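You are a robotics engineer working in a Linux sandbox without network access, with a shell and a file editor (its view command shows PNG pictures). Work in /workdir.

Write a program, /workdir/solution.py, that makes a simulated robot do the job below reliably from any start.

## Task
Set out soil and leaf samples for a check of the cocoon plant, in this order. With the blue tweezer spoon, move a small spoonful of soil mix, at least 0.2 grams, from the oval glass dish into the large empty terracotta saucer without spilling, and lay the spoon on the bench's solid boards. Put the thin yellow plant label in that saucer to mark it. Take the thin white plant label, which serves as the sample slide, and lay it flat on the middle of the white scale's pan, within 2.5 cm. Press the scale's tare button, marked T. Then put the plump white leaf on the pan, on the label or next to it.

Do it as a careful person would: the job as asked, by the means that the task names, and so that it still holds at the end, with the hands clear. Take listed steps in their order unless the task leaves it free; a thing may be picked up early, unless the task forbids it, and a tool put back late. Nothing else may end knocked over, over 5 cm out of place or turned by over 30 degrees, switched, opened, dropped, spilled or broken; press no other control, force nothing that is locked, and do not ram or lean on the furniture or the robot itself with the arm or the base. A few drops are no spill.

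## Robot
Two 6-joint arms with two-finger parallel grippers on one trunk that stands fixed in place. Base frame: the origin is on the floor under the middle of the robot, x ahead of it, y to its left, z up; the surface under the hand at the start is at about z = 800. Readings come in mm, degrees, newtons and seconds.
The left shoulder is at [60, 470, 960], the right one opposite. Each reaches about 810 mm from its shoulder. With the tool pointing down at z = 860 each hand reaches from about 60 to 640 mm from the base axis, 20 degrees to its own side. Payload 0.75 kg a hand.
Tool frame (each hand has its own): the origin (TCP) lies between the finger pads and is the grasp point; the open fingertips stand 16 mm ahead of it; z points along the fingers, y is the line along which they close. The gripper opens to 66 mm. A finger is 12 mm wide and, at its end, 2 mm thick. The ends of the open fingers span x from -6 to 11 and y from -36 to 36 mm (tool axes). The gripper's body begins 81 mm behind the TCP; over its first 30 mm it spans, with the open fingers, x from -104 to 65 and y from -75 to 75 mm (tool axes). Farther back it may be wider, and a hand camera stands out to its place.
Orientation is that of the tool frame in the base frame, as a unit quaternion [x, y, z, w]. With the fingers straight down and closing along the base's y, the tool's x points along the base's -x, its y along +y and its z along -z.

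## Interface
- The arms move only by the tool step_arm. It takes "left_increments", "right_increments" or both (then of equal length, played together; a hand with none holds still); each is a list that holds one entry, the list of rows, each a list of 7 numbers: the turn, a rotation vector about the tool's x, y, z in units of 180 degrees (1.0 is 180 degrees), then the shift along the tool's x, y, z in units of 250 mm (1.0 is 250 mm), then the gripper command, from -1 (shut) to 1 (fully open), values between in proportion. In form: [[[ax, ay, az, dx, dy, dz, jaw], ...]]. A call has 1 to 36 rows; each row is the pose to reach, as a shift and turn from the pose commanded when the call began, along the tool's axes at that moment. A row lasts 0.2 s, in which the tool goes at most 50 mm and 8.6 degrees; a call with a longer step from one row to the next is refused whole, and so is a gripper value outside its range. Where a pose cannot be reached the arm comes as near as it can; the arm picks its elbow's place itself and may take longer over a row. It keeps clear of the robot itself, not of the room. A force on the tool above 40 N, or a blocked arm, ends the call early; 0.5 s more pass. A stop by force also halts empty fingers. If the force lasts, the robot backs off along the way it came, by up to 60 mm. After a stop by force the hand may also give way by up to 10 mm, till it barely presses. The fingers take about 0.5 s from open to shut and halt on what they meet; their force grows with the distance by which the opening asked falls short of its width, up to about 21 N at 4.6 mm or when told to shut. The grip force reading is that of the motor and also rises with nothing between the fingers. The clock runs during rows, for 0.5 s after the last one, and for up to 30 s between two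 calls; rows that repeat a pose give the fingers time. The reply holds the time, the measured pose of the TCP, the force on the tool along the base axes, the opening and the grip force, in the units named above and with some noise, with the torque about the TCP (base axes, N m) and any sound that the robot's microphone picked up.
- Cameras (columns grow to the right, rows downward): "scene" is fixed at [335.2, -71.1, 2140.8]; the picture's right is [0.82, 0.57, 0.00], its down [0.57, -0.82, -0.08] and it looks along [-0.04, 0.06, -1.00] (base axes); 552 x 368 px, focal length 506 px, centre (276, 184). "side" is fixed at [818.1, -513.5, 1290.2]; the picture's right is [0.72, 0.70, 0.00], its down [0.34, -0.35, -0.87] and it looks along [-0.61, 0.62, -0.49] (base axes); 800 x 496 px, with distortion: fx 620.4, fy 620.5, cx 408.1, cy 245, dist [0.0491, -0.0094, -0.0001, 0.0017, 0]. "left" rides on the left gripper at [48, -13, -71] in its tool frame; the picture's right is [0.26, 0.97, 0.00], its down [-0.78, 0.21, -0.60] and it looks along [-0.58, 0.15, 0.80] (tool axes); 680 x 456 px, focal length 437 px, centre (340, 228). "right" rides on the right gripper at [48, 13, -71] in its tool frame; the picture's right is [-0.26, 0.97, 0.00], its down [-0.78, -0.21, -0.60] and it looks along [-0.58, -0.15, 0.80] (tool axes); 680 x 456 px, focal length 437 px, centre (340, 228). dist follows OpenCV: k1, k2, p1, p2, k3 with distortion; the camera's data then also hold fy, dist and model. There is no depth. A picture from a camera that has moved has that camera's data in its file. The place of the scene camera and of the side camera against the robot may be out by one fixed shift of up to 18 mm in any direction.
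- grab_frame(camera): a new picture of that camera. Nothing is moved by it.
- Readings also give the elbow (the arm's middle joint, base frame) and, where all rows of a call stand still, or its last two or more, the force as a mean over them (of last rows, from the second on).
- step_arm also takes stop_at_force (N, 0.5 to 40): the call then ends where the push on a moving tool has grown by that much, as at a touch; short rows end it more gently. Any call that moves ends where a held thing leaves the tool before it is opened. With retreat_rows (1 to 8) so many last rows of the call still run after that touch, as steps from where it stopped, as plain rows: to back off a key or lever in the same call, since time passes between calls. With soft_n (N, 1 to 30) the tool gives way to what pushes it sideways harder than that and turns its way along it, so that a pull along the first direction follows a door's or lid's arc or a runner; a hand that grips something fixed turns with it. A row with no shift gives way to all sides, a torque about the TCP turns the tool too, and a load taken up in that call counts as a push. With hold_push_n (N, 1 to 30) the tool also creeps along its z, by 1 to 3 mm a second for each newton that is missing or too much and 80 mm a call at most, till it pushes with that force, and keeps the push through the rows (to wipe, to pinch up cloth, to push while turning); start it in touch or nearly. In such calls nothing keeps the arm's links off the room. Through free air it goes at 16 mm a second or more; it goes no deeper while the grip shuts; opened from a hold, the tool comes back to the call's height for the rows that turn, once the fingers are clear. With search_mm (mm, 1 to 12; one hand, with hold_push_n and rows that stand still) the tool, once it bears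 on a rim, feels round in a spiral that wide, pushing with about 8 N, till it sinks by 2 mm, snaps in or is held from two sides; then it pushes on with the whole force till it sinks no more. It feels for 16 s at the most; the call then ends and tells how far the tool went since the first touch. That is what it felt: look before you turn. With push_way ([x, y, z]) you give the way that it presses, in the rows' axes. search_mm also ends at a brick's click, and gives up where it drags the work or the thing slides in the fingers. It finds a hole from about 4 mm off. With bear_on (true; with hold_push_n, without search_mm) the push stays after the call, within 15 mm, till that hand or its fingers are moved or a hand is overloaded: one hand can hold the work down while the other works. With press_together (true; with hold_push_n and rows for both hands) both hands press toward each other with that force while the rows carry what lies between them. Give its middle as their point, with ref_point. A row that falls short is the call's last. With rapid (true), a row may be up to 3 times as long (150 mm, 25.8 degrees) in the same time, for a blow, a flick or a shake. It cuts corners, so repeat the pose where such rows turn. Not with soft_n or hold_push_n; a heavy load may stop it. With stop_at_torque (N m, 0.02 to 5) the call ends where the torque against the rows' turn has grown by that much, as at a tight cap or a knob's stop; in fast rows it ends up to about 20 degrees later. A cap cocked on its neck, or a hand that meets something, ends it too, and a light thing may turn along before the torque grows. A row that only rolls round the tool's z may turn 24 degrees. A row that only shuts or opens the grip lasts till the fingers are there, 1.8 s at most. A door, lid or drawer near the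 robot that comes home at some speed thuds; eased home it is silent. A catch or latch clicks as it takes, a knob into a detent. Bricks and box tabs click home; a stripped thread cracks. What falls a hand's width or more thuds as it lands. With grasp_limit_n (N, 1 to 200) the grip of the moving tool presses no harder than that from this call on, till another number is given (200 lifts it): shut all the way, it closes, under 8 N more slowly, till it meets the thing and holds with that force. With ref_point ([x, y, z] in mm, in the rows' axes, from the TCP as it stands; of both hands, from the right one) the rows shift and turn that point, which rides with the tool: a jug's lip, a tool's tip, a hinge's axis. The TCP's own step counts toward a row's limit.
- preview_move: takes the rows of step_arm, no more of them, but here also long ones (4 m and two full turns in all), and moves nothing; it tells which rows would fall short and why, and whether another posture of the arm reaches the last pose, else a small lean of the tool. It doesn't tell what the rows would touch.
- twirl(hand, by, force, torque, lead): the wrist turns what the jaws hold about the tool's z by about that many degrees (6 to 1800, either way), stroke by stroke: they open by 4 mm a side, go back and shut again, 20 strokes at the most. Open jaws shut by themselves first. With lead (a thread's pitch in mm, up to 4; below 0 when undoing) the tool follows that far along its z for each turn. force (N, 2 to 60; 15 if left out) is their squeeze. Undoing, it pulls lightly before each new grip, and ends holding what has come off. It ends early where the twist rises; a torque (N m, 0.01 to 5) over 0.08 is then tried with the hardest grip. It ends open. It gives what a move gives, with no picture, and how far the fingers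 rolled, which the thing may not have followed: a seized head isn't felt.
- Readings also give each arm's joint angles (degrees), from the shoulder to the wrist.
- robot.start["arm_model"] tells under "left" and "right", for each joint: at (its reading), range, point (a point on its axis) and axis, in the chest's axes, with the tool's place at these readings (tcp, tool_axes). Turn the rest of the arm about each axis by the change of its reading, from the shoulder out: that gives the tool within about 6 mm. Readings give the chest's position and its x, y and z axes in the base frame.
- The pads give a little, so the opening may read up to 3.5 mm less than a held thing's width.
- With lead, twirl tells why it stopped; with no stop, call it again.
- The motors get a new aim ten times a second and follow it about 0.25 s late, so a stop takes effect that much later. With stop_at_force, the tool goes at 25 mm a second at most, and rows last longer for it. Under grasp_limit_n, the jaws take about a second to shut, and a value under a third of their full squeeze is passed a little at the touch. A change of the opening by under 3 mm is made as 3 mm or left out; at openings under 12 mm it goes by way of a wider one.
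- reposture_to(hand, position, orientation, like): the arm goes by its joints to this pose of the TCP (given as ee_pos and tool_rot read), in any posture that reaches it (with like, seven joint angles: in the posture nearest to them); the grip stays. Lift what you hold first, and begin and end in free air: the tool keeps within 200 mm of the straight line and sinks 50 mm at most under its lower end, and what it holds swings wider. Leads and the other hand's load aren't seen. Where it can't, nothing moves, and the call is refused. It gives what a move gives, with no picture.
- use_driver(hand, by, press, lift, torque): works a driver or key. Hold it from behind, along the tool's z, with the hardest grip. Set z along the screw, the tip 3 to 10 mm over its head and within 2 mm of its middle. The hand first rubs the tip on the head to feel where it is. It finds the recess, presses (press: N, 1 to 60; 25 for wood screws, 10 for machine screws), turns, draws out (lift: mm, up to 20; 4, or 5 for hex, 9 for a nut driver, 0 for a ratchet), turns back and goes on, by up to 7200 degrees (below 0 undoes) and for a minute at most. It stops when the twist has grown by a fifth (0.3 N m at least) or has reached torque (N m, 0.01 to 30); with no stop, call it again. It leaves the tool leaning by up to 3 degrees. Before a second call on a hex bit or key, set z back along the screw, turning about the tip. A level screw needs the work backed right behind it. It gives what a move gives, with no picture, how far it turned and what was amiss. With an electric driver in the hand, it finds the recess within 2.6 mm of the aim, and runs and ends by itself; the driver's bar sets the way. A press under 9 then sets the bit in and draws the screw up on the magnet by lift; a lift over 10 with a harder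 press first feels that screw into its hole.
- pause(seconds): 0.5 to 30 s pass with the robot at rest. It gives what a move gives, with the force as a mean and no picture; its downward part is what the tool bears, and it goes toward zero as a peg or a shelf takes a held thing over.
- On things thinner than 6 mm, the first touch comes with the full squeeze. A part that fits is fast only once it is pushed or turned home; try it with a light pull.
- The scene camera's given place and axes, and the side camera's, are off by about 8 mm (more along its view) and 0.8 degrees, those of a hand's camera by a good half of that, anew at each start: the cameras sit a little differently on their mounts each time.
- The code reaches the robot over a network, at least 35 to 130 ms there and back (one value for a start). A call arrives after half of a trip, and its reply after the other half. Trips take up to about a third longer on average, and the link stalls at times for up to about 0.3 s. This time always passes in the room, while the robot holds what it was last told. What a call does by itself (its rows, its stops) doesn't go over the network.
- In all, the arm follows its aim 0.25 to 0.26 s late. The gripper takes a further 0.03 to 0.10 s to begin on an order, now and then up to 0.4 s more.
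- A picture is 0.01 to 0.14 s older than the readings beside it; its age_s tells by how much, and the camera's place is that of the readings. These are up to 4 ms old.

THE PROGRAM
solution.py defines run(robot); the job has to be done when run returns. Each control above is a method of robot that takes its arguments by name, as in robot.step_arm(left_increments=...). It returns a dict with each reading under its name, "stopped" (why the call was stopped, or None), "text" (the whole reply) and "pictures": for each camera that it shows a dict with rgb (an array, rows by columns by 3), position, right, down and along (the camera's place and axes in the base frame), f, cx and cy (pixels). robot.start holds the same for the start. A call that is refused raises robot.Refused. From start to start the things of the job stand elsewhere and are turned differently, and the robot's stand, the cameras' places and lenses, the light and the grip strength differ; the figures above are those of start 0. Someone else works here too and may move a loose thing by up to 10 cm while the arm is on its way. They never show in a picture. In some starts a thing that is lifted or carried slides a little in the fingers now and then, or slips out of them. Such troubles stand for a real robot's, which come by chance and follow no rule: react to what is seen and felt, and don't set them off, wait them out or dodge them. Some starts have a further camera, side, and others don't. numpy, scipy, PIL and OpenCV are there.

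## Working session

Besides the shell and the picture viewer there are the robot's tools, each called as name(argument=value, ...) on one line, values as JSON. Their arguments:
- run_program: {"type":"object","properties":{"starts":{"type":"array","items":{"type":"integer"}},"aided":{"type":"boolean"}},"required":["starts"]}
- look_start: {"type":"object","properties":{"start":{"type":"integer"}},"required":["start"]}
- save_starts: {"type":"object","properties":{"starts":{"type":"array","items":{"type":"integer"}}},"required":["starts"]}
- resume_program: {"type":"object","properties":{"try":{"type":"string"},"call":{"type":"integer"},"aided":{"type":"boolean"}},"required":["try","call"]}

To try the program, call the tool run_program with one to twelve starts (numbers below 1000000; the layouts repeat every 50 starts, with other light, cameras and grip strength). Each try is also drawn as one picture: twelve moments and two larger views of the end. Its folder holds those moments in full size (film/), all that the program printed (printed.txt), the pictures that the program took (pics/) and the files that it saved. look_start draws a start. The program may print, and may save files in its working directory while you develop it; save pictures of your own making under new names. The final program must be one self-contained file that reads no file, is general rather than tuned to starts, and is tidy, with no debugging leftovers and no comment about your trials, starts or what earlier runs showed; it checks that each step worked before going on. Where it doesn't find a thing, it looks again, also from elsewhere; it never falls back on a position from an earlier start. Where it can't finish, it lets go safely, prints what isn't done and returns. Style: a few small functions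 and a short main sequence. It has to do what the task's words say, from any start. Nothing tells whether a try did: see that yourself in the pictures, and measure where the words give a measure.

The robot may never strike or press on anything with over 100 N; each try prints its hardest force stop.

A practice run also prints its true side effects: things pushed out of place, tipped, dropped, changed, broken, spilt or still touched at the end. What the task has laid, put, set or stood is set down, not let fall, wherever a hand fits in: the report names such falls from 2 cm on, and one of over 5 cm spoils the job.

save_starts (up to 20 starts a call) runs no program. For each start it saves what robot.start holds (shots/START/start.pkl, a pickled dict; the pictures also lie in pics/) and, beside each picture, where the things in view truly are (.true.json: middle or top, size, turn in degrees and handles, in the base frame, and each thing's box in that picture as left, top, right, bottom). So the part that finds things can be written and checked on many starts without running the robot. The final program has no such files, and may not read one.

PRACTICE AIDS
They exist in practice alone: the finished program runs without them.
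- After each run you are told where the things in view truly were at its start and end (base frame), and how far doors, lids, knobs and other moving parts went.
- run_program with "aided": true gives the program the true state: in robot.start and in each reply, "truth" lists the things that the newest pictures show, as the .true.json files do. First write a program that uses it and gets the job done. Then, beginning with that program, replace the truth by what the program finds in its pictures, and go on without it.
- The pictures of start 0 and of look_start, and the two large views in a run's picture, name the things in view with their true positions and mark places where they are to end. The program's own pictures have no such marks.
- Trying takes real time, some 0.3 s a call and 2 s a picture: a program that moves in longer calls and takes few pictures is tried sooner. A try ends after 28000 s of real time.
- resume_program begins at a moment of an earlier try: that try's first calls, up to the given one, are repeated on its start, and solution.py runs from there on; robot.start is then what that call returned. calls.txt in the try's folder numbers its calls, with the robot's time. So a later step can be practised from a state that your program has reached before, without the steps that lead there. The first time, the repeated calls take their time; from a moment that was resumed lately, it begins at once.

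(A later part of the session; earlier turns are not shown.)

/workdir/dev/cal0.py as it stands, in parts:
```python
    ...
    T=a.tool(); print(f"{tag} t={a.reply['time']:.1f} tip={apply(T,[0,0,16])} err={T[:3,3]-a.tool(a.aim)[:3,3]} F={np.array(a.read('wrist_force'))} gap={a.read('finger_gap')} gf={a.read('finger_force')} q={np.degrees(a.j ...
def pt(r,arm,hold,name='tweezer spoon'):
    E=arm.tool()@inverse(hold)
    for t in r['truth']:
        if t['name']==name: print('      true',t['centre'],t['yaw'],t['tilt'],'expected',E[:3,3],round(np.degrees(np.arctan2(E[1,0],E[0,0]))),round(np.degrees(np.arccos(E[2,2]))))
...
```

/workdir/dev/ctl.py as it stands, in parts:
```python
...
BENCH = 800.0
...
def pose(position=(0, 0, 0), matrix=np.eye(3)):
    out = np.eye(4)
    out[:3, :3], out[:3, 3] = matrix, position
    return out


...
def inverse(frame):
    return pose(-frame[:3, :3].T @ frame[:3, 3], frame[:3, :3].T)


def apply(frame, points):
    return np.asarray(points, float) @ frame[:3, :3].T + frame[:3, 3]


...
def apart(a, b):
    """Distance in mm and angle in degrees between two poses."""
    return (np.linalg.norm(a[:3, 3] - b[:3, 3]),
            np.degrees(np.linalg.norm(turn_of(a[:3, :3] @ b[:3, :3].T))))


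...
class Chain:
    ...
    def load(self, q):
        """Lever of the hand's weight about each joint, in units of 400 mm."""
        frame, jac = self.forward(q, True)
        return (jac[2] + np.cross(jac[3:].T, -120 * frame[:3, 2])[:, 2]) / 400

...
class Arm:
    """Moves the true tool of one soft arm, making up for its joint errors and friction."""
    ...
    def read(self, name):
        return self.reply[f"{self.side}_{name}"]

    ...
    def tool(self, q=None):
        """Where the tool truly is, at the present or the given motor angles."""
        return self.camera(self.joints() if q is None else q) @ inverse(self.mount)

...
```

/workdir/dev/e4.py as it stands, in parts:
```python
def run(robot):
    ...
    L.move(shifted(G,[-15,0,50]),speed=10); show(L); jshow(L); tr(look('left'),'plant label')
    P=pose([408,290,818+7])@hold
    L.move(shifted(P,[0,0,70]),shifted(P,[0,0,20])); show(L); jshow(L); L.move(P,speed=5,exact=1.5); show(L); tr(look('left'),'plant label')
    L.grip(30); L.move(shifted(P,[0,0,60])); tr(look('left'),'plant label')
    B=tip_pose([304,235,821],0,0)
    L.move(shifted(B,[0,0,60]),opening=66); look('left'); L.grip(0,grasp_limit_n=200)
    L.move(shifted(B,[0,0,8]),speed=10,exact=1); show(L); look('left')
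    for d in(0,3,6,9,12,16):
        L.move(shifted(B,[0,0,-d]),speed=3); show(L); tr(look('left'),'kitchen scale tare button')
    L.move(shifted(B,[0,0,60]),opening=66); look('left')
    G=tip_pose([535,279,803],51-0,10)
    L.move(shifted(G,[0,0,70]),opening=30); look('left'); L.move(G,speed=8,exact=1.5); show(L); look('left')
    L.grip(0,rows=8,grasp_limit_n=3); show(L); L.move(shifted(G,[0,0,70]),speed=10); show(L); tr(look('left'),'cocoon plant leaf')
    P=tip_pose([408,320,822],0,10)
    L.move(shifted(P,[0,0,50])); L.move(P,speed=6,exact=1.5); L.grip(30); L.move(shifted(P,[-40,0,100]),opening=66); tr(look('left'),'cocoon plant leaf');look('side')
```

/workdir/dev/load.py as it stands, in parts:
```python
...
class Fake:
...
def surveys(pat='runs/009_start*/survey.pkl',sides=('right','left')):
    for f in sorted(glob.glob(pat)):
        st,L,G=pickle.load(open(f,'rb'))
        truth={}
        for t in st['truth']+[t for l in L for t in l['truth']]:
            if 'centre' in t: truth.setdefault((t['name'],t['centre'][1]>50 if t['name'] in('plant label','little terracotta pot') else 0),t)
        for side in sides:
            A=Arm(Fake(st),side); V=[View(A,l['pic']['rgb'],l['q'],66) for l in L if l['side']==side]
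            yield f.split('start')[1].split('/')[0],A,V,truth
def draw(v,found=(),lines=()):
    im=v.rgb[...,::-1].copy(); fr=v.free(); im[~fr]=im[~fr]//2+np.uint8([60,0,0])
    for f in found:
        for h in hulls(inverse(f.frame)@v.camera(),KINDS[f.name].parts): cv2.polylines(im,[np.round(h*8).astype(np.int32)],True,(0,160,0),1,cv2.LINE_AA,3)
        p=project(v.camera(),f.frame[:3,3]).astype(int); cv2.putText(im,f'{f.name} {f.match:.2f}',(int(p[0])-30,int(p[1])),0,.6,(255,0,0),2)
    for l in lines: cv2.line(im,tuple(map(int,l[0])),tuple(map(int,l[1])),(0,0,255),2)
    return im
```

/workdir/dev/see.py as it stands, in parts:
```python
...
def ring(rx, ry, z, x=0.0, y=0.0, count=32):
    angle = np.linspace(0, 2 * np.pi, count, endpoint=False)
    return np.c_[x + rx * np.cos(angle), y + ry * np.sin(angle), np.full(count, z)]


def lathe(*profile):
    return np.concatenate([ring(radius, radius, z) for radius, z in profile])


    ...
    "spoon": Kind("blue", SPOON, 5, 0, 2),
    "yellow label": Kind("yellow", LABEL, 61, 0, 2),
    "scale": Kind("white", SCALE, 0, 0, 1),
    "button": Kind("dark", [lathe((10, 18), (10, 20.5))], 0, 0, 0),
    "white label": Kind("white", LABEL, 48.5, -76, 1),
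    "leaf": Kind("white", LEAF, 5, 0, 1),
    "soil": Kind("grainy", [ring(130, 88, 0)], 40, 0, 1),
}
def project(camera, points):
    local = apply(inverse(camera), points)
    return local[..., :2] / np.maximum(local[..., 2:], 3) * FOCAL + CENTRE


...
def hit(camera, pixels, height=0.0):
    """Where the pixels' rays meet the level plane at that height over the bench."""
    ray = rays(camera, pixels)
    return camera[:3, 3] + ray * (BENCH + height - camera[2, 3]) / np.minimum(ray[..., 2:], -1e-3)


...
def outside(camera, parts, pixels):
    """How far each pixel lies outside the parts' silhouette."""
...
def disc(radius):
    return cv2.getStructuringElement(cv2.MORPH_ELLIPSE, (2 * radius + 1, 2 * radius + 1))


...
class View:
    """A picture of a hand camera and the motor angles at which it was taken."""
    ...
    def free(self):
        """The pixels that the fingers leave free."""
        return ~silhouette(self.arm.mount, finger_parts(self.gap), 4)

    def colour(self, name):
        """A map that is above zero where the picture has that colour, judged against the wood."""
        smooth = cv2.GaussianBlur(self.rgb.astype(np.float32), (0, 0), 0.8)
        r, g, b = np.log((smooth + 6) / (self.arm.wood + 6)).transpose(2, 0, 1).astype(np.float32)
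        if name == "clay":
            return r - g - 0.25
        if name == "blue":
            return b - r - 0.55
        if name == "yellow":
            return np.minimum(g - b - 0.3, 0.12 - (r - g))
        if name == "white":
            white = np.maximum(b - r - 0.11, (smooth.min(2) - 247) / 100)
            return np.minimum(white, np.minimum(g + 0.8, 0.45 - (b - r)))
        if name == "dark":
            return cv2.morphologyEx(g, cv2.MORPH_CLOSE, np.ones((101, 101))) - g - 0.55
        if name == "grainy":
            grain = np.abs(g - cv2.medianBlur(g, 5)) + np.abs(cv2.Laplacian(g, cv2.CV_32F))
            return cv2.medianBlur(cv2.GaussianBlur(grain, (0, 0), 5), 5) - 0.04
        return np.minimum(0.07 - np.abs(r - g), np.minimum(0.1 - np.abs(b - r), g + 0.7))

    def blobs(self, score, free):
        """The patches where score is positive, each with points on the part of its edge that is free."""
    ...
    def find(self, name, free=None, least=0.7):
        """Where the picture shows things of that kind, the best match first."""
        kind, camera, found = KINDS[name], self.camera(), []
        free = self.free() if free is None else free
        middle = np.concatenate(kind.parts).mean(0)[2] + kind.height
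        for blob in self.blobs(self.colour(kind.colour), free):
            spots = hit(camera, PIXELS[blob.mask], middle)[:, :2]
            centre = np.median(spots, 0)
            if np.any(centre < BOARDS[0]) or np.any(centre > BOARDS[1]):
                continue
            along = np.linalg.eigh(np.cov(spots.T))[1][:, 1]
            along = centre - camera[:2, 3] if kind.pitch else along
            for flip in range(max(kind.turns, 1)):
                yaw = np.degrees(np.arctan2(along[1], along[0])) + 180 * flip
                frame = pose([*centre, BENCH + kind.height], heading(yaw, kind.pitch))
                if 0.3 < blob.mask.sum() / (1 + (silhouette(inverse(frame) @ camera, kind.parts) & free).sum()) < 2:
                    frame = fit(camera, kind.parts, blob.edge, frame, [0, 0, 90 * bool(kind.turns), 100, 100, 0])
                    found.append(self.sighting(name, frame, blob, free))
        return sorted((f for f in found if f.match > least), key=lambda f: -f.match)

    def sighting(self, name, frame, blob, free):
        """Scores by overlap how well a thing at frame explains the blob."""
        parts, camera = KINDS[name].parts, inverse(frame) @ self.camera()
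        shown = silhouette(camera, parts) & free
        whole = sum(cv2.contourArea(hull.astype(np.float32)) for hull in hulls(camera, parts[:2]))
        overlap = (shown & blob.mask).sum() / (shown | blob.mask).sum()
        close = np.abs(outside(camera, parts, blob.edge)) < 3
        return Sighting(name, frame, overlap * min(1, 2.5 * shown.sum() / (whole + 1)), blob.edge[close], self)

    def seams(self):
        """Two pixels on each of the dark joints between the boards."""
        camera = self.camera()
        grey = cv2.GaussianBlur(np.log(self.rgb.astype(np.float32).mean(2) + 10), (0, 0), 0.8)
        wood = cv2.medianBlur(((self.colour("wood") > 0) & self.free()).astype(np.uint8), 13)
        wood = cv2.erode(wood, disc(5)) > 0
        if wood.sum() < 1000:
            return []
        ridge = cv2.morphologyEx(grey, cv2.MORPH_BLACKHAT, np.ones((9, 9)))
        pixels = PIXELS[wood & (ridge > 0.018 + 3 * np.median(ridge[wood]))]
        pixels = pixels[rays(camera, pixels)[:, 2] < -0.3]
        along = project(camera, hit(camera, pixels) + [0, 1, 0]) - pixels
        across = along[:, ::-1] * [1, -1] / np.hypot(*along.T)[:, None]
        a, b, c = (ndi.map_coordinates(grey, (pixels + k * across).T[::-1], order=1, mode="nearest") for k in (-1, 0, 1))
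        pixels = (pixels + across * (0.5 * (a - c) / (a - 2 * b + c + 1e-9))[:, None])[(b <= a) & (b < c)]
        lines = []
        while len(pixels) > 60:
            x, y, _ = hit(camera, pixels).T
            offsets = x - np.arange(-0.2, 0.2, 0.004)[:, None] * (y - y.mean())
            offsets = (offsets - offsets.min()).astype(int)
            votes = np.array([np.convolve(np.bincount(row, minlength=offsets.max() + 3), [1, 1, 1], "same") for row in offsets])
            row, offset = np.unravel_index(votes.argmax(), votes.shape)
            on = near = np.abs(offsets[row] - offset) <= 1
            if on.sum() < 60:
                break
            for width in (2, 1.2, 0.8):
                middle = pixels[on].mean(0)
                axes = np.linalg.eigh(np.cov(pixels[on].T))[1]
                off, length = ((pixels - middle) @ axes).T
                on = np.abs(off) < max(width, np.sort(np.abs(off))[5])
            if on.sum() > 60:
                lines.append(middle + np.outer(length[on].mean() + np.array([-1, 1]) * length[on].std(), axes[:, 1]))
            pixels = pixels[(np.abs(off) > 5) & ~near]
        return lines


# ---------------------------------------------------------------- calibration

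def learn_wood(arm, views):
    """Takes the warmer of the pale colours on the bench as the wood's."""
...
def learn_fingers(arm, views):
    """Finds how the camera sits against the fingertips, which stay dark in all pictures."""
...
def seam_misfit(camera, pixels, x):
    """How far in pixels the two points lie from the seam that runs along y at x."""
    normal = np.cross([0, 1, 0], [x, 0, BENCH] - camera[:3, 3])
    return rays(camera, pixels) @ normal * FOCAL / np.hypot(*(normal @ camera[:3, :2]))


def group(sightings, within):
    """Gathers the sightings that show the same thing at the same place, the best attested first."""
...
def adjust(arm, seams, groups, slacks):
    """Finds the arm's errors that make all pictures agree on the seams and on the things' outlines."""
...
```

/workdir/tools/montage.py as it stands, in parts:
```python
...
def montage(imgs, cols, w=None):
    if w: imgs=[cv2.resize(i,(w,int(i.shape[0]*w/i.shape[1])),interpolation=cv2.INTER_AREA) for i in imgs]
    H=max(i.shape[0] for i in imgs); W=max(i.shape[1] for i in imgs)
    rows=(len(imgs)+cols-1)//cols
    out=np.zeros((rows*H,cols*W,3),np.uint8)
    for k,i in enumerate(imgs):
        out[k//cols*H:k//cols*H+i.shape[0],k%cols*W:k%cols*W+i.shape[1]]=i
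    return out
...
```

View /workdir/view/a.png

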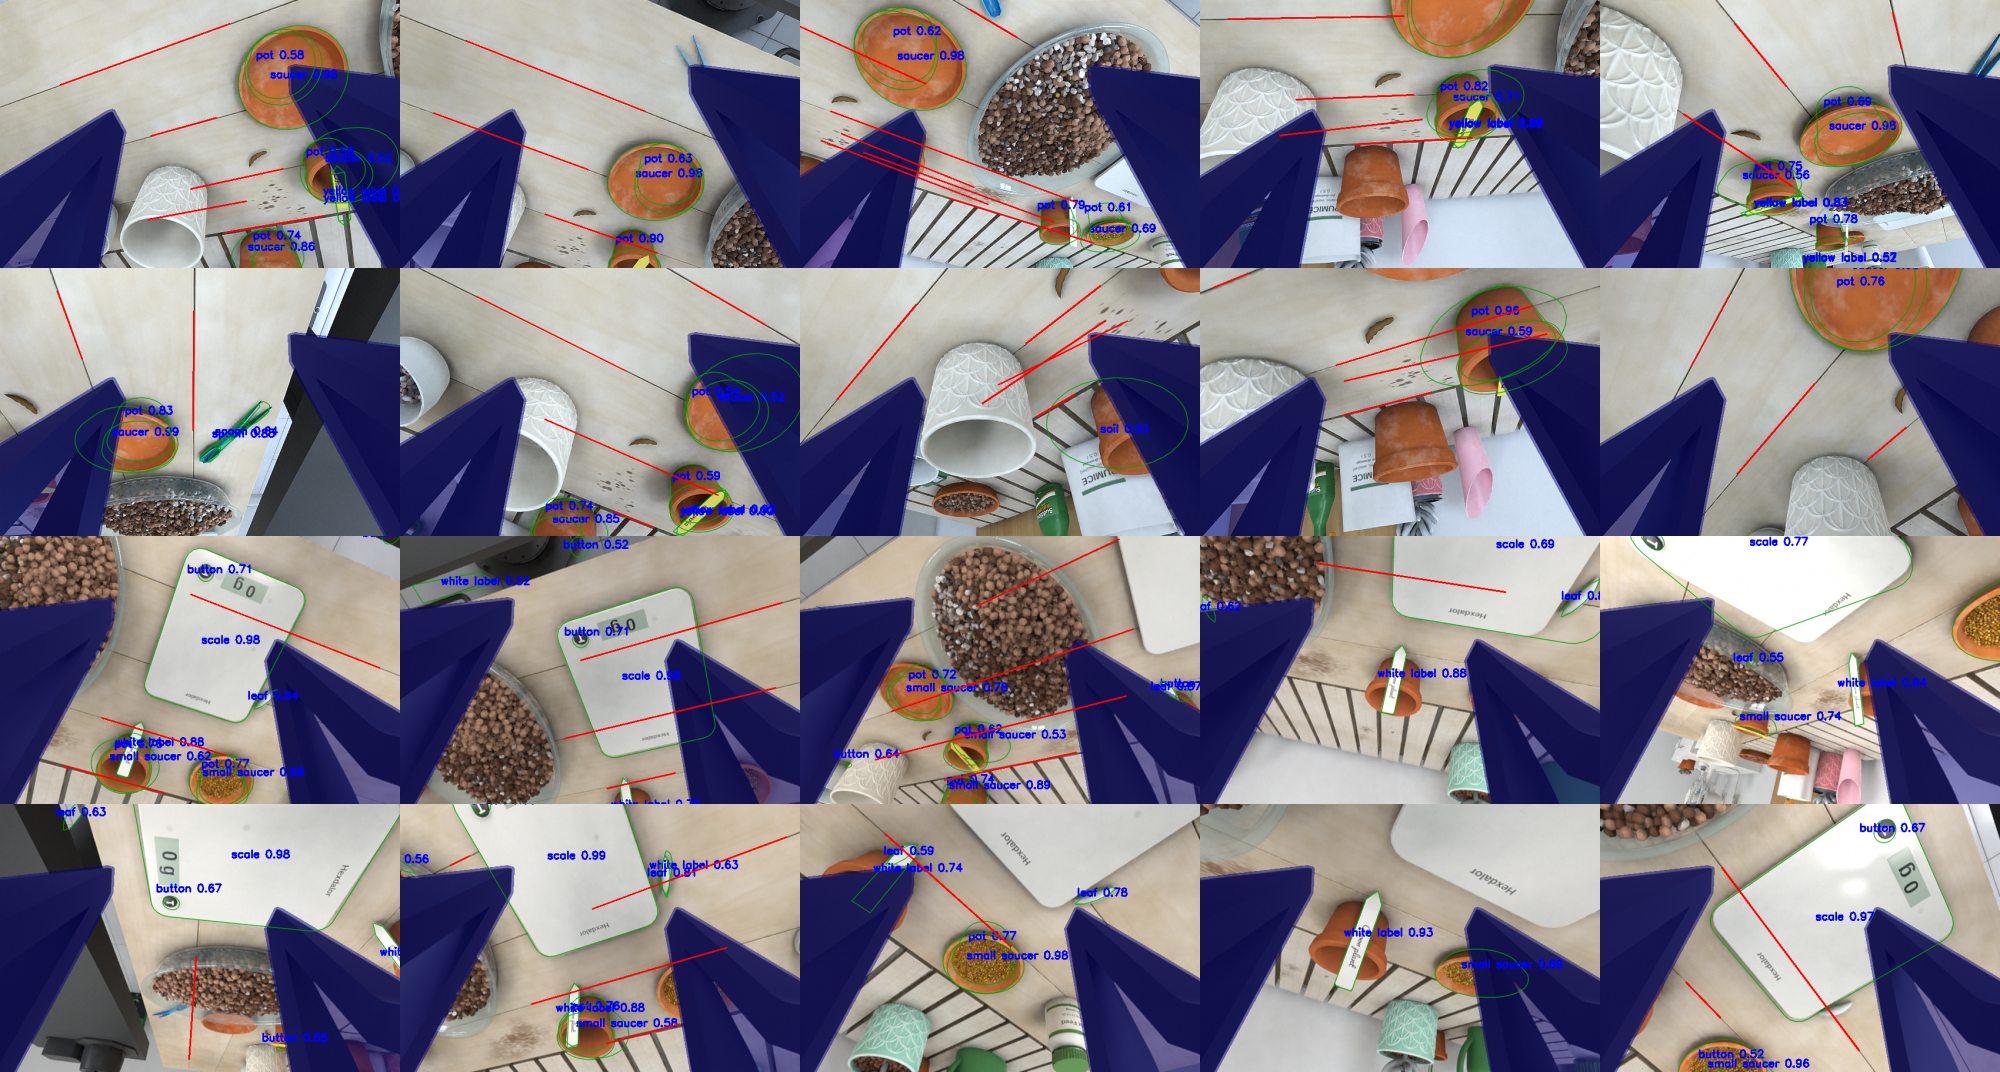

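```bash
cd /workdir && python3 - <<'E'
s=open('/workdir/dev/see.py').read()
a=s.index("    def seams(self):"); b=s.index("# ---------------------------------------------------------------- calibration")
s=s[:a]+'''    def seams(self):
        """Two pixels on each of the dark joints between the boards."""
        camera = self.camera()
        x, y = np.meshgrid(np.arange(200, 800, 0.5), np.arange(-600, 600, 1.0))
        grid = np.dstack([x, y, np.full(x.shape, BENCH)])
        pixels = project(camera, grid).astype(np.float32)
        wood = cv2.medianBlur(((self.colour("wood") > 0) & self.free()).astype(np.uint8), 13)
        wood = cv2.remap(cv2.erode(wood, disc(5)), pixels, None, cv2.INTER_NEAREST) > 0
        wood &= np.linalg.norm(grid - camera[:3, 3], axis=2) < 600
        grey = cv2.remap(np.log(self.rgb.mean(2, dtype=np.float32) + 10), pixels, None, cv2.INTER_LINEAR)
        grey = cv2.GaussianBlur(grey, (0, 0), 1.2, sigmaY=3)
        before, after = np.roll(grey, 1, 1), np.roll(grey, -1, 1)
        depth = np.minimum(np.roll(grey, 6, 1), np.roll(grey, -6, 1)) - grey
        ridge = wood & (depth > 0.022) & (grey <= before) & (grey < after)
        labels = cv2.connectedComponents(ridge.astype(np.uint8))[1]
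        ridge &= np.bincount(labels.ravel())[labels] > 22
        x = x[ridge] + 0.25 * (before - after)[ridge] / (before - 2 * grey + after)[ridge]
        y, lines = y[ridge], []
        while len(x) > 40:
            tries = [np.abs(x - x[i] - slope * (y - y[i])) for i in range(0, len(x), 15) for slope in np.arange(-0.2, 0.2, 0.005)]
            on = near = max(tries, key=lambda off: (off < 1).sum()) < 1
            for _ in range(2):
                line = np.polyfit(y[on], x[on], 1)
                off = np.abs(x - np.polyval(line, y))
                on = off < max(0.6, np.sort(off)[5])
            if on.sum() > 40:
                ends = y[on].mean() + np.array([-1, 1]) * y[on].std()
                lines.append(project(camera, np.c_[np.polyval(line, ends), ends, [BENCH, BENCH]]))
            x, y = x[(off > 8) & ~near], y[(off > 8) & ~near]
        return lines


'''+s[b:]
s=s.replace('''            grain = np.abs(g - cv2.medianBlur(g, 5)) + np.abs(cv2.Laplacian(g, cv2.CV_32F))
            return cv2.medianBlur(cv2.GaussianBlur(grain, (0, 0), 5), 5) - 0.04
''','''            pits = cv2.morphologyEx(g, cv2.MORPH_BLACKHAT, disc(7)) > 0.3
            grain = cv2.morphologyEx(pits.astype(np.uint8), cv2.MORPH_CLOSE, disc(11)) & (g < 0.1)
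            return cv2.morphologyEx(cv2.medianBlur(grain, 21), cv2.MORPH_OPEN, disc(20)) - 0.5
''')
open('/workdir/dev/see.py','w').write(s)
E
cat > /tmp/t.py <<'E'
for f in('ctl','see','load'): exec(open(f'dev/{f}.py').read())
ims=[]
for n,A,V,T in surveys():
    learn_wood(A,V); learn_fingers(A,V); t=time.time(); S=[(v,l) for v in V for l in v.seams()]; t1=time.time()-t
    r=adjust(A,S,[],(8,2)); e=np.array([seam_misfit(v.camera(),l,hit(v.camera(),l)[:,0].mean())[0] for v,l in S])
    x=np.array([hit(v.camera(),l)[:,0].mean() for v,l in S]); x0=T['kitchen scale',0]['centre'][0]+70
    print(n,A.side,len(S),round(t1,1),'med %.2f'%np.median(np.abs(e)),'bad',(np.abs(e)>2).sum(),(np.abs((x-x0+60)%120-60)>15).sum())
    v=V[2]; F=v.find('soil',least=.3); im=draw(v,F[:1]); m=v.colour('grainy')>0; im[m&~ndi.binary_erosion(m,iterations=2)]=(0,255,255); ims.append(im)
    if F: print('     soil',F[0].frame[:2,3]-T['oval glass dish',0]['centre'][:2],F[0].match)
cv2.imwrite('view/a.png',montage(ims,5,380))
E
python3 /tmp/t.py
```

```text
0 right 33 1.9 med 0.06 bad 0 1
     soil [ -8.6 -15.9] 0.8986680595455733
0 left 26 1.7 med 0.04 bad 0 0
     soil [-11.7   6.8] 0.9285202319671597
113 right 33 1.7 med 0.06 bad 0 1
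     soil [ -6.5 -11.4] 0.9520713204923731
113 left 27 1.7 med 0.04 bad 0 0
     soil [-16.    3.8] 0.921829223336761
125 right 28 1.8 med 0.06 bad 0 1
     soil [210.  327.4] 0.8411430327239208
125 left 25 1.6 med 0.04 bad 0 2
     soil [-8.1 -5.8] 0.9360367774340929
130 right 28 1.9 med 0.09 bad 0 1
     soil [ -0.4 -19.7] 0.8864163396361042
130 left 22 1.5 med 0.08 bad 0 0
     soil [-18.1 -13.3] 0.967312325700518
16 right 29 1.7 med 0.05 bad 0 0
     soil [-16.2  -2. ] 0.9497756549428282
16 left 35 1.7 med 0.06 bad 0 5
     soil [11.5 14.6] 0.9159296015350943
245 right 31 1.7 med 0.06 bad 0 0
     soil [ 1.8 -0.9] 0.9400895307802901
245 left 30 1.7 med 0.10 bad 1 0
     soil [-15.   12.8] 0.912123441493069
321 right 32 1.9 med 0.05 bad 0 1
     soil [-6.4 -8.4] 0.8997369805365597
321 left 31 1.8 med 0.05 bad 1 2
     soil [-3.  -2.7] 0.9567155806194455
6 right 28 1.7 med 0.06 bad 1 2
     soil [-11.2  -3.1] 0.9444858546501779
6 left 31 1.7 med 0.06 bad 0 1
     soil [-4.   9.1] 0.9215387959139317
8 right 30 1.8 med 0.07 bad 0 3
     soil [-13.4 -10.6] 0.9044776589545305
8 left 26 1.7 med 0.06 bad 0 0
     soil [-4.8 18. ] 0.9287211740041929
9 right 29 1.8 med 0.05 bad 0 0
     soil [ -6.9 -19.7] 0.9496103278005831
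9 left 28 1.7 med 0.04 bad 0 0
     soil [-12.4  10.6] 0.9152614398022059
```

View /workdir/view/a.png

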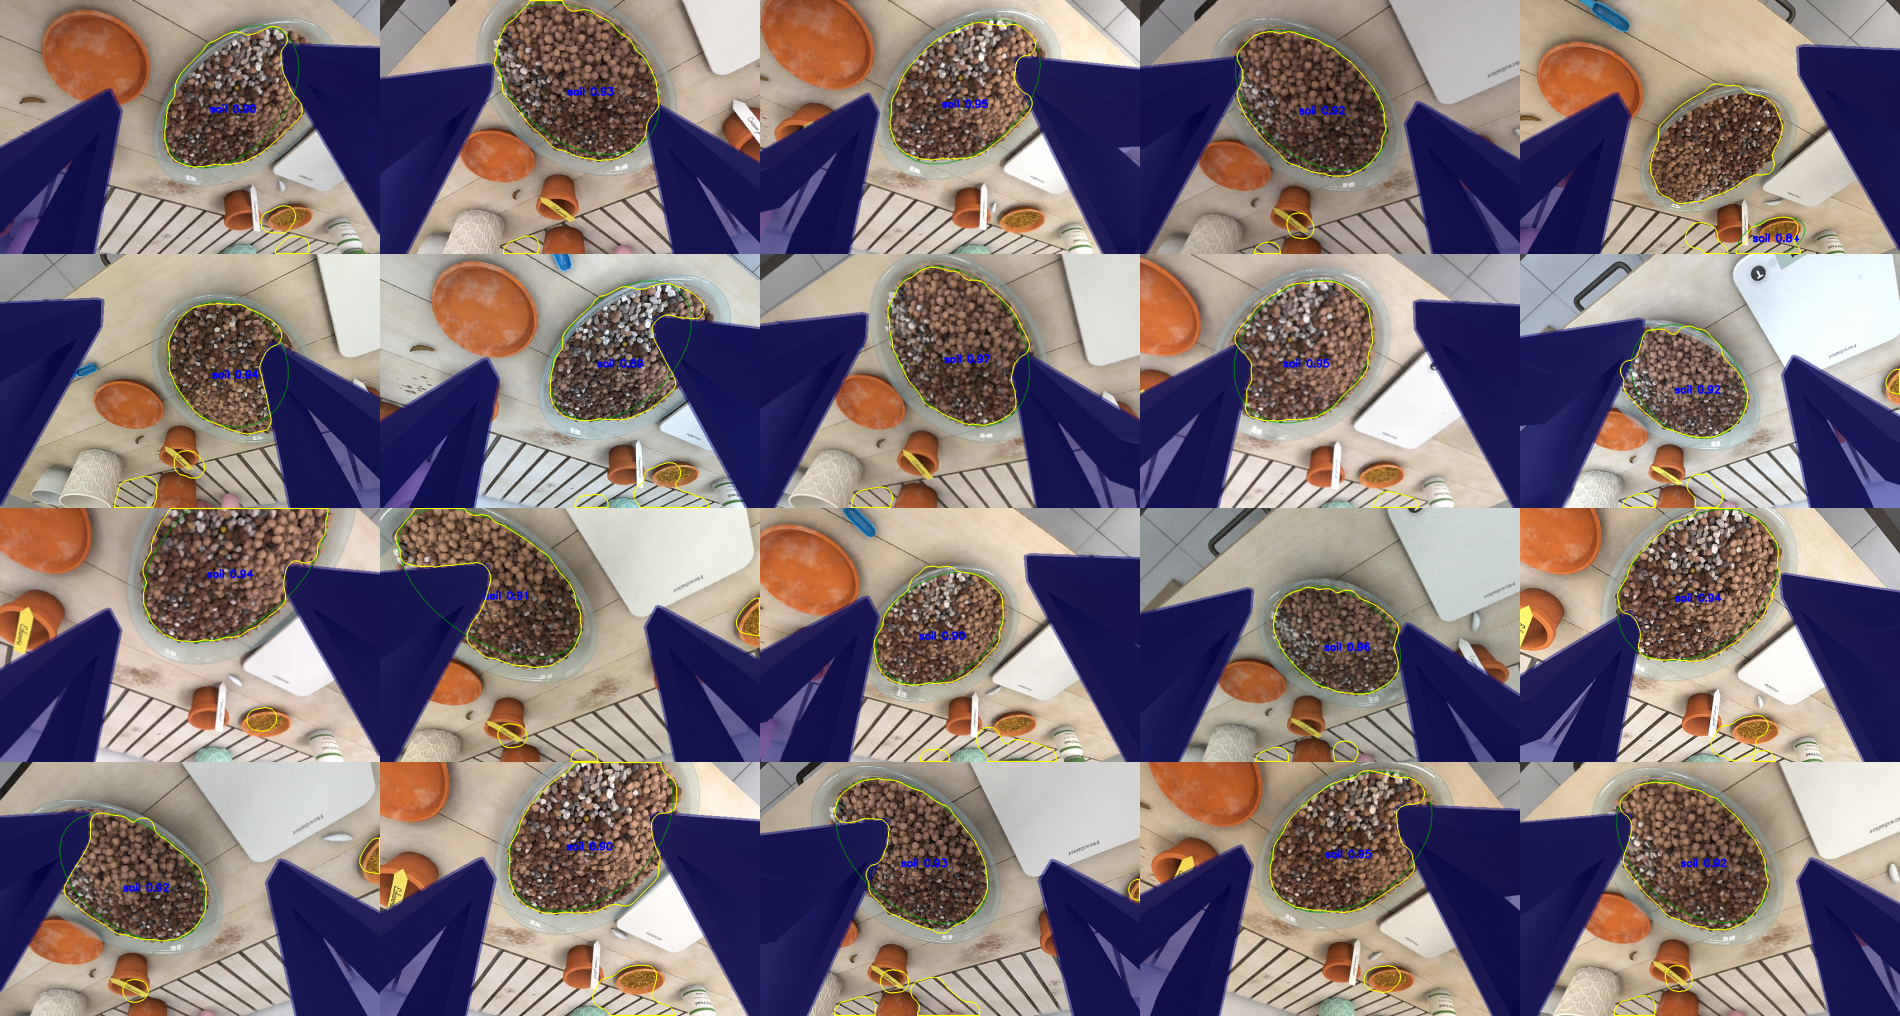

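```bash
cd /workdir && python3 - <<'E'
s=open('/workdir/dev/see.py').read()
s=s.replace('[lathe((10, 18), (10, 20.5))]','[lathe((8.5, 18), (8.5, 20.5))]')
s=s.replace('[ring(130, 88, 0)], 40,','[np.r_[ring(130, 88, 40), ring(108, 68, 5)]], 0,')
s=s.replace('''        for blob in self.blobs(self.colour(kind.colour), free):
''','''        blobs = list(self.blobs(self.colour(kind.colour), free))
        for blob in blobs:
''')
s=s.replace("self.sighting(name, frame, blob, free))","self.sighting(name, frame, blob, blobs, free))")
s=s.replace("def sighting(self, name, frame, blob, free):","def sighting(self, name, frame, blob, blobs, free):")
s=s.replace("overlap = (shown & blob.mask).sum()","overlap = sum((shown & other.mask).sum() for other in blobs)")
s=s.replace("if 0.3 < blob.mask.sum()","if 0.25 < blob.mask.sum()")
s=s.replace("np.abs(outside(camera, parts, blob.edge)) < 3","np.abs(outside(camera, parts, blob.edge)) < 6")
s+='''
def calibrate(arm, views, names):
    learn_wood(arm, views)
    learn_fingers(arm, views)
    seams = [(view, line) for view in views for line in view.seams()]
    adjust(arm, seams, [], (8, 2))
    for slacks in ((8, 2), (1, 0.5)):
        groups = group([seen for view in views for name in names for seen in view.find(name, least=0.85)[:1]], 30)
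        r = adjust(arm, seams, [g for g in groups if len(g) > 1], slacks)
    return seams, groups, r
'''
open('/workdir/dev/see.py','w').write(s)
E
cat > /tmp/t.py <<'E'
for f in('ctl','see','load'): exec(open(f'dev/{f}.py').read())
NAMES={'right':['saucer','pot'],'left':['scale','button','small saucer']}
out={}
for n,A,V,T in surveys(sides=sys.argv[1:]):
    t=time.time(); S,G,r=calibrate(A,V,NAMES[A.side]); print(n,A.side,A.errors,round(time.time()-t,1))
    x0=T['kitchen scale',0]['centre'][0]+70
    x=np.array([hit(v.camera(),l)[:,0].mean()-x0 for v,l in S]); k=np.round(x/120); e=x-120*k
    print('    seams',[(int(j),float(np.median(e[k==j]).round(1)),float(np.median(np.abs(e[k==j]-np.median(e[k==j]))).round(2))) for j in np.unique(k)],'med res %.2f'%np.median(np.abs(r.fun)))
    out[n,A.side]=(A.errors,A.mount,A.wood)
pickle.dump(out,open(f'/tmp/cal_{sys.argv[1]}.pkl','wb'))
E
python3 /tmp/t.py right > /tmp/r.txt & python3 /tmp/t.py left > /tmp/l.txt; wait; cat /tmp/r.txt /tmp/l.txt
```

```text
0 right [-0.4 -0.1  0.2  1.2 -0.7  2.8 -0.3 -0.1  2.  -4.1 -4.1  2.1  0.  -0.1  0.1 -0.5  0.4  0.   2.2] 7.5
    seams [(-1, 1.7, 0.11), (0, 1.6, 0.04), (1, 1.3, 0.32), (2, 3.0, 0.84)] med res 0.15
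113 right [ -0.2   0.2  -0.4   0.8  -0.    0.9  -0.1   0.4   0.6   2.9   4.2 -10.2  -0.   -0.1  -0.   -0.5  -0.3   0.    1.7] 6.9
    seams [(-1, 0.1, 0.12), (0, 0.1, 0.2), (1, -0.4, 0.27), (2, 1.1, 0.72)] med res 0.13
125 right [-0.8 -0.3  0.3  2.5 -0.8  0.7 -0.3 -0.3  0.5 -5.9 -1.1  6.9 -0.  -0.1  0.2  0.2  0.2 -0.   1.1] 6.7
    seams [(-1, 2.1, 0.09), (0, 1.9, 0.05), (1, 1.9, 0.07), (2, 3.0, 2.0)] med res 0.10
130 right [ 0.7  0.5 -0.3 -1.8 -0.5  3.2 -0.3 -0.3  2.2  1.7  0.   3.8  0.  -0.1  0.2  0.3  0.6 -0.   2.4] 7.0
    seams [(-1, 1.9, 0.11), (0, 1.9, 0.05), (1, 1.7, 0.09), (2, 3.0, 2.98)] med res 0.12
16 right [-0.2 -0.4  0.6  1.3 -0.7  2.  -0.1  0.1  1.4 -6.  -0.9  3.6  0.  -0.1 -0.   0.4  0.6 -0.   1.8] 7.8
    seams [(-1, -1.3, 0.18), (0, -1.3, 0.08), (1, -1.7, 0.2), (2, 1.1, 0.31)] med res 0.12
245 right [ 0.8  0.4  0.1 -2.6 -0.1  2.3  0.2  0.4  1.6 -1.5 -3.5  5.4 -0.   0.   0.2 -0.   0.7  0.   2.1] 7.0
    seams [(-1, -0.9, 0.13), (0, -0.8, 0.12), (1, -1.6, 0.46), (2, -0.5, 0.28)] med res 0.12
321 right [ 0.1 -0.   0.3 -0.  -2.1  2.4 -0.4  0.3  1.7 -2.  -0.2 -5.9 -0.  -0.1  0.2 -0.7  0.9 -0.   1.8] 7.5
    seams [(-1, 5.4, 0.09), (0, 5.4, 0.15), (1, 4.9, 0.35), (2, 7.3, 0.94)] med res 0.11
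6 right [ 0.1 -0.2  0.4  0.2  1.1 -1.7 -0.3  0.2 -1.2  5.1  2.3 -5.3  0.   0.  -0.  -0.6 -0.2 -0.   1.7] 6.6
    seams [(-1, -5.2, 0.08), (0, -5.3, 0.16), (1, -5.5, 0.33), (2, -4.8, 0.8)] med res 0.11
8 right [ 0.3  0.   0.1 -0.4  1.1  1.9  0.3 -0.1  1.3 -2.8  0.   2.3 -0.   0.  -0.1  0.2 -1.1 -0.   1.2] 5.1
    seams [(-1, -5.0, 0.03), (0, -5.0, 0.06), (1, -5.2, 0.1), (2, -4.5, 0.82)] med res 0.09
9 right [ 1.   0.6 -0.3 -3.5 -0.2 -1.5 -0.1 -0.1 -1.1 -4.2  3.3 -8.2 -0.   0.2 -0.  -0.3 -0.5  0.   1.5] 5.5
    seams [(-1, 0.8, 0.11), (0, 0.7, 0.11), (1, 0.1, 0.28), (2, 1.7, 0.5)] med res 0.12
0 left [ 0.   0.3  0.1  0.1  0.2 -1.   0.3  0.5  0.7  1.  -1.7  2.  -0.   0.2  0.1  0.2  0.2 -0.   1.8] 9.7
    seams [(-1, -1.4, 0.05), (0, -1.5, 0.07), (1, -2.0, 0.27), (2, -0.5, 0.79)] med res 0.09
113 left [-1.1 -0.1  0.2  3.   0.9 -0.1 -0.2  0.1  0.1 -2.3  0.3  6.7  0.  -0.1  0.  -0.  -0.3 -0.   1.7] 9.0
    seams [(-1, -4.5, 0.16), (0, -4.6, 0.1), (1, -5.1, 0.24), (2, -3.4, 0.33)] med res 0.09
125 left [-0.4 -0.4 -0.1  1.  -2.4  2.5 -0.2 -0.1 -1.7 -3.8  3.   0.9  0.  -0.4 -0.1  0.1 -0.3 -0.   1. ] 8.5
    seams [(-1, 8.8, 0.22), (0, 8.9, 0.17), (1, 8.6, 0.35), (2, 10.4, 0.44)] med res 0.09
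130 left [-1.8 -0.4  0.   6.4  0.7  3.2  0.3 -0.2 -2.3  4.2  2.  -5.   0.  -0.3  0.1  0.8 -0.3  0.   0.5] 8.9
    seams [(-1, -3.1, 0.07), (0, -3.2, 0.05), (1, -3.2, 0.17), (2, -0.3, 0.27)] med res 0.10
16 left [ 0.6  0.  -0.5 -1.7 -0.7  1.   0.2  0.2 -0.7  4.1 -3.9 -5.  -0.  -0.2 -0.1 -1.2 -1.4  0.   1.4] 9.0
    seams [(-1, 4.2, 0.06), (0, 4.1, 0.1), (1, 3.9, 0.18), (2, 6.5, 0.11)] med res 0.11
245 left [ 0.4  0.2  0.4 -1.7  0.3  0.7  0.1  0.7 -0.5 -1.5 -0.4  2.4  0.   0.2 -0.1  0.6 -0.7 -0.   1.8] 9.3
    seams [(-1, -3.4, 0.14), (0, -3.5, 0.09), (1, -4.0, 0.23), (2, -1.6, 0.36)] med res 0.11
321 left [ 0.5 -0.1  0.3 -1.5 -1.4  0.5 -0.3  0.1 -0.4  9.1 -2.1  0.1 -0.   0.  -0.1  0.6 -0.2  0.   2. ] 7.4
    seams [(-1, 2.4, 0.1), (0, 2.3, 0.1), (1, 2.1, 0.2), (2, 5.6, 0.02)] med res 0.10
6 left [ 1.3  0.1  0.6 -3.6  0.1 -0.5 -0.3  0.2  0.3 -6.1  3.2 11.  -0.   0.2 -0.1  1.3 -0.6  0.   2.3] 6.7
    seams [(-1, -4.8, 0.12), (0, -4.8, 0.04), (1, -5.4, 0.27), (2, -3.3, 0.47)] med res 0.12
8 left [-0.7  0.2 -0.6  1.6 -0.4  2.2 -0.1 -0.1 -1.5 -2.  -7.   0.8 -0.  -0.1  0.1 -0.2  0.2 -0.   0.6] 6.2
    seams [(-1, 4.5, 0.03), (0, 4.5, 0.04), (1, 4.2, 0.09), (2, 5.2, 0.09)] med res 0.10
9 left [-0.6  0.1 -0.3  1.7  0.3  0.9  0.1 -0.5 -0.6 -5.7 -2.1  7.5 -0.  -0.1  0.1 -0.1 -1.   0.   0.6] 6.8
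    seams [(-1, 0.4, 0.05), (0, 0.1, 0.14), (1, -0.2, 0.17), (2, 2.1, 0.49)] med res 0.10
```

```bash
cd /workdir && cat > /tmp/t.py <<'E'
for f in('ctl','see','load'): exec(open(f'dev/{f}.py').read())
cal={**pickle.load(open('/tmp/cal_right.pkl','rb')),**pickle.load(open('/tmp/cal_left.pkl','rb'))}
for n in('0','6'):
    st,out,S=pickle.load(open(f'runs/005_start{n}/pose.pkl','rb')); st2=pickle.load(open(f'runs/009_start{n}/survey.pkl','rb'))[0]
    for side in('right','left'):
        A=Arm(Fake(st2),side); A.errors,A.mount,A.wood=cal[n,side]; E=[]
        for r in out:
            if r['side']!=side or np.sqrt(np.diag(r['cov']))[:3].max()>.2: continue
            A.reply=r['r']; T=A.tool(); Tt=pose(r['ct'],r['Rt'])@inverse(A.mount)
            E.append(np.r_[apply(T,[0,0,16])-apply(Tt,[0,0,16]),apart(T,Tt)[1]])
        E=np.array(E); print(n,side,len(E),'mean',E.mean(0),'sd',E.std(0).round(2).tolist(),'max z',np.abs(E[:,2]).max().round(1))
# shapes: contours laid back into the thing's plane
ims=[]
for name,tn,side,col,z in(('spoon',('tweezer spoon',0),'right','blue',6),('yellow label',('plant label',False),'right','yellow',61),('leaf',('cocoon plant leaf',0),'left','white',5),('button',('kitchen scale tare button',0),'left','dark',20)):
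    im=np.full((240,1280,3),255,np.uint8); H=[]
    for n,A,V,T in surveys(sides=(side,)):
        A.errors,A.mount,A.wood=cal[n,side]
        F=[f for v in V for f in v.find(name,least=.6)[:1]]; G=group(F,20); t=T[tn]
        if not G: print(name,n,'none'); continue
        g=G[0]; print(name,n,len(g),np.mean([f.frame[:2,3] for f in g],0)-t['centre'][:2],np.std([f.frame[:2,3] for f in g],0),np.round([100*f.match for f in g]),np.round([(np.degrees(np.arctan2(f.frame[1,0],f.frame[0,0]))-t.get('yaw',0)+90)%180-90 for f in g]) if name!='button' else '')
        for f in g[:2]:
            P=apply(inverse(f.frame),hit(f.view.camera(),f.edge,z))
            for p in P: cv2.circle(im,(int(640+8*p[0]),int(120-8*p[1])),1,(0,0,255),-1)
    for part in KINDS[name].parts: cv2.polylines(im,[cv2.convexHull(np.int32(part[:,:2]*[8,-8]+[640,120]))],True,(0,160,0))
    ims.append(im)
cv2.imwrite('view/a.png',np.vstack(ims))
E
python3 /tmp/t.py
```

```text
0 right 28 mean [ 2.3  1.1 -0.6  0.5] sd [0.25, 0.51, 0.91, 0.14] max z 2.2
0 left 29 mean [0.3 0.  0.6 0.4] sd [3.23, 1.21, 0.88, 0.72] max z 2.1
6 right 30 mean [-5.4  1.  -0.1  0.4] sd [0.46, 0.66, 0.79, 0.13] max z 2.4
6 left 29 mean [-4.1  2.   0.8  0.4] sd [0.49, 0.56, 0.83, 0.16] max z 2.3
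spoon 0 2 [1.6 8.7] [1.1 0.3] [78. 78.] [-0.  1.]
spoon 113 4 [-4.7  3.1] [3.2 2.3] [84. 83. 80. 78.] [ 2.  1. -1.  0.]
spoon 125 5 [2.3 6.4] [0.3 2.9] [83. 81. 78. 71. 70.] [-1. -0.  0.  0.  1.]
spoon 130 1 [1.9 7.1] [0. 0.] [85.] [3.]
spoon 16 4 [-6.9  3.9] [4.8 4.7] [83. 77. 67. 63.] [ 2. -0.  2.  1.]
spoon 245 4 [-0.6 -1.3] [1.  3.4] [88. 86. 84. 82.] [ 1. -0.  0.  1.]
spoon 321 4 [7.4 6.1] [0.8 3. ] [82. 80. 80. 78.] [-1.  0. -0.  0.]
spoon 6 3 [-6.5  7.3] [0.8 4.1] [88. 78. 69.] [1. 0. 1.]
spoon 8 3 [-2.8  7.6] [1.7 3.4] [89. 84. 75.] [ 2.  2. -0.]
spoon 9 5 [2.5 5. ] [1.  4.7] [89. 88. 88. 85. 78.] [ 2.  0.  0.  1. -1.]
yellow label 0 4 [4.8 0.7] [2.3 0.8] [95. 95. 94. 86.] [-0. -0. -0. -1.]
yellow label 113 6 [4.9 1.8] [3.7 0.4] [97. 96. 95. 95. 94. 91.] [-0. -0. -0. -0. -0. -1.]
yellow label 125 5 [6.4 2.1] [1.4 0.5] [97. 96. 94. 94. 86.] [-0. -0. -1. -0. -0.]
yellow label 130 3 [5.3 2.5] [0.6 0.5] [95. 95. 92.] [-0. -0. -1.]
yellow label 16 4 [2.1 1.3] [0.7 0.4] [96. 95. 94. 94.] [-0.  0.  0.  0.]
yellow label 245 8 [ 0.5 -2.4] [5.9 0.7] [95. 95. 94. 93. 93. 93. 90. 72.] [ 0.  0.  0. -0. -0. -0.  0. -2.]
yellow label 321 5 [8.9 0.4] [0.9 0.3] [96. 96. 95. 95. 94.] [-1. -0.  0. -0. -2.]
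yellow label 6 7 [-1.6  0.1] [1.9 0.6] [98. 97. 97. 95. 94. 90. 89.] [ 0. -0. -0. -0. -0. -0.  0.]
yellow label 8 7 [-1.8  0.7] [0.7 0.7] [98. 97. 97. 96. 96. 96. 95.] [ 0.  0. -1. -2. -0. -0. -0.]
yellow label 9 7 [ 3.7 -1.7] [1.7 0.3] [98. 96. 96. 95. 95. 94. 93.] [-0. -1. -0. -0. -0. -1. -0.]
leaf 0 8 [0.1 0.5] [0.5 0.2] [90. 88. 85. 84. 84. 83. 82. 82.] [-0.  1.  1.  0. -0.  0.  0.  0.]
leaf 113 6 [-4.7 -2.2] [0.6 0.7] [85. 82. 81. 81. 80. 65.] [ -0.   0.  -1.  -2.  -0. -14.]
leaf 125 7 [10.3  0.3] [0.4 0.8] [84. 83. 82. 81. 80. 79. 77.] [-2. -2. -2. -2. -2. -2. -1.]
leaf 130 4 [-1.3 -5.1] [0.8 0.7] [84. 79. 79. 78.] [-8.  2.  1.  1.]
leaf 16 4 [5.2 0.3] [0.6 1. ] [86. 85. 85. 81.] [ 1. -1. -1. -1.]
leaf 245 7 [-1.6  2.5] [0.9 0.5] [92. 91. 91. 91. 90. 88. 86.] [ 8. -0. -0. -0. -1. -1. -3.]
leaf 321 4 [ 4.5 -0.6] [0.6 0.7] [84. 82. 78. 77.] [-1.  2.  1. -0.]
leaf 6 10 [-3.  1.] [0.7 0.5] [93. 90. 89. 88. 86. 84. 84. 80. 79. 78.] [-0.  1.  3. -0.  1.  1.  1. -0. -0. -0.]
leaf 8 6 [ 5.2 -0.8] [0.3 1.3] [84. 84. 83. 82. 80. 79.] [-1. -8.  1. -1. -1.  1.]
leaf 9 8 [-0.7 -0.1] [0.4 1.2] [90. 88. 87. 85. 84. 84. 83. 78.] [-13.  -2.  -1.  -2.  -1.  -2.  -1.  -1.]
button 0 5 [-1.  -0.4] [0.3 0.3] [97. 97. 96. 95. 95.] 
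button 113 4 [-3.6 -2.6] [0.2 0.1] [97. 96. 96. 93.] 
button 125 5 [ 9.6 -0.5] [0.1 0.2] [96. 95. 94. 94. 94.] 
button 130 6 [-2.4 -6.3] [0.3 0.6] [98. 97. 96. 94. 82. 76.] 
button 16 4 [4.8 1. ] [0.3 0.8] [96. 95. 94. 82.] 
button 245 1 [-2.9  0.3] [0. 0.] [80.] 
button 321 4 [3.  0.5] [0.2 0.5] [96. 96. 96. 91.] 
button 6 3 [-4.3  0.2] [0.4 0.2] [97. 83. 76.] 
button 8 1 [4.9 0.2] [0. 0.] [92.] 
button 9 3 [ 1.  -1.6] [0.1 0.2] [97. 97. 94.] 
```

View /workdir/view/a.png

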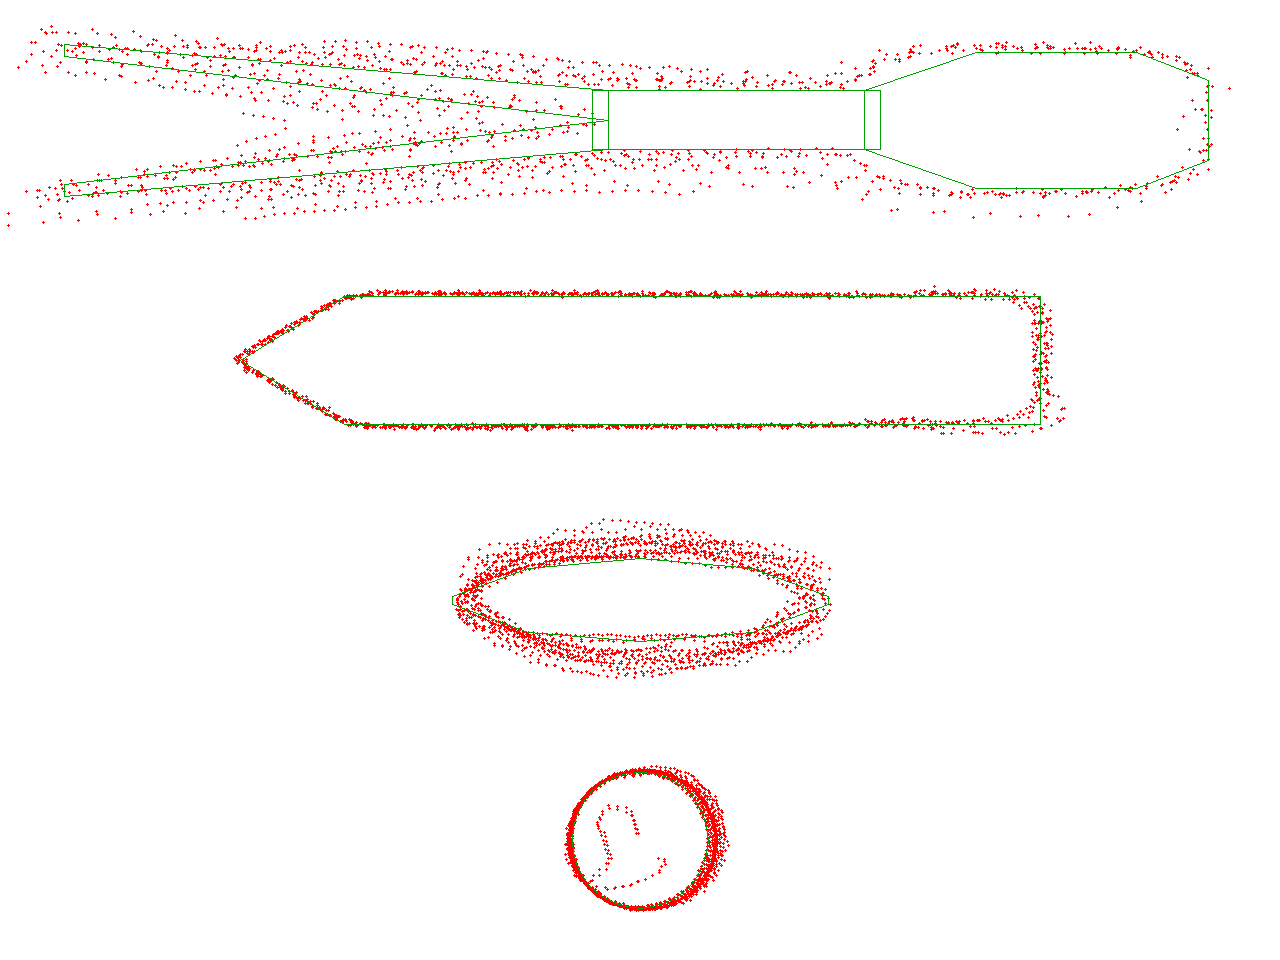

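```bash
cd /workdir && cat > /tmp/t.py <<'E'
for f in('ctl','see','load'): exec(open(f'dev/{f}.py').read())
cal={**pickle.load(open('/tmp/cal_right.pkl','rb')),**pickle.load(open('/tmp/cal_left.pkl','rb'))}
st,out,S=pickle.load(open('runs/005_start0/pose.pkl','rb')); ims=[]
A=Arm(Fake(st),'right'); A.errors,A.mount,A.wood=cal['0','right']; c=[]
for r in out:
    if r['side']!='right': continue
    v=View(A,r['pic']['rgb'],None,66); m=(v.colour('blue')>0)&v.free(); c.append((m.sum(),r['pic']['rgb'],m))
for n,A,V,T in surveys(sides=('right',)):
    A.errors,A.mount,A.wood=cal[n,'right']
    for v in V: m=(v.colour('blue')>0)&v.free(); c.append((m.sum(),v.rgb,m))
c.sort(key=lambda x:-x[0])
for a,rgb,m in c[:6]:
    y,x=np.nonzero(m); cx,cy=int(np.clip((x.min()+x.max())/2,160,520)),int(np.clip((y.min()+y.max())/2,130,326))
    ims.append(cv2.resize(rgb[cy-130:cy+130,cx-160:cx+160,::-1],None,fx=2,fy=2,interpolation=cv2.INTER_CUBIC))
fs=sorted(glob.glob('runs/007_start0/pics/*right.png')); ims+=[cv2.imread(f)[:,20:660] for f in fs[1:4]]
cv2.imwrite('view/a.png',montage(ims,3))
E
python3 /tmp/t.py
```

```text
(no output)
```

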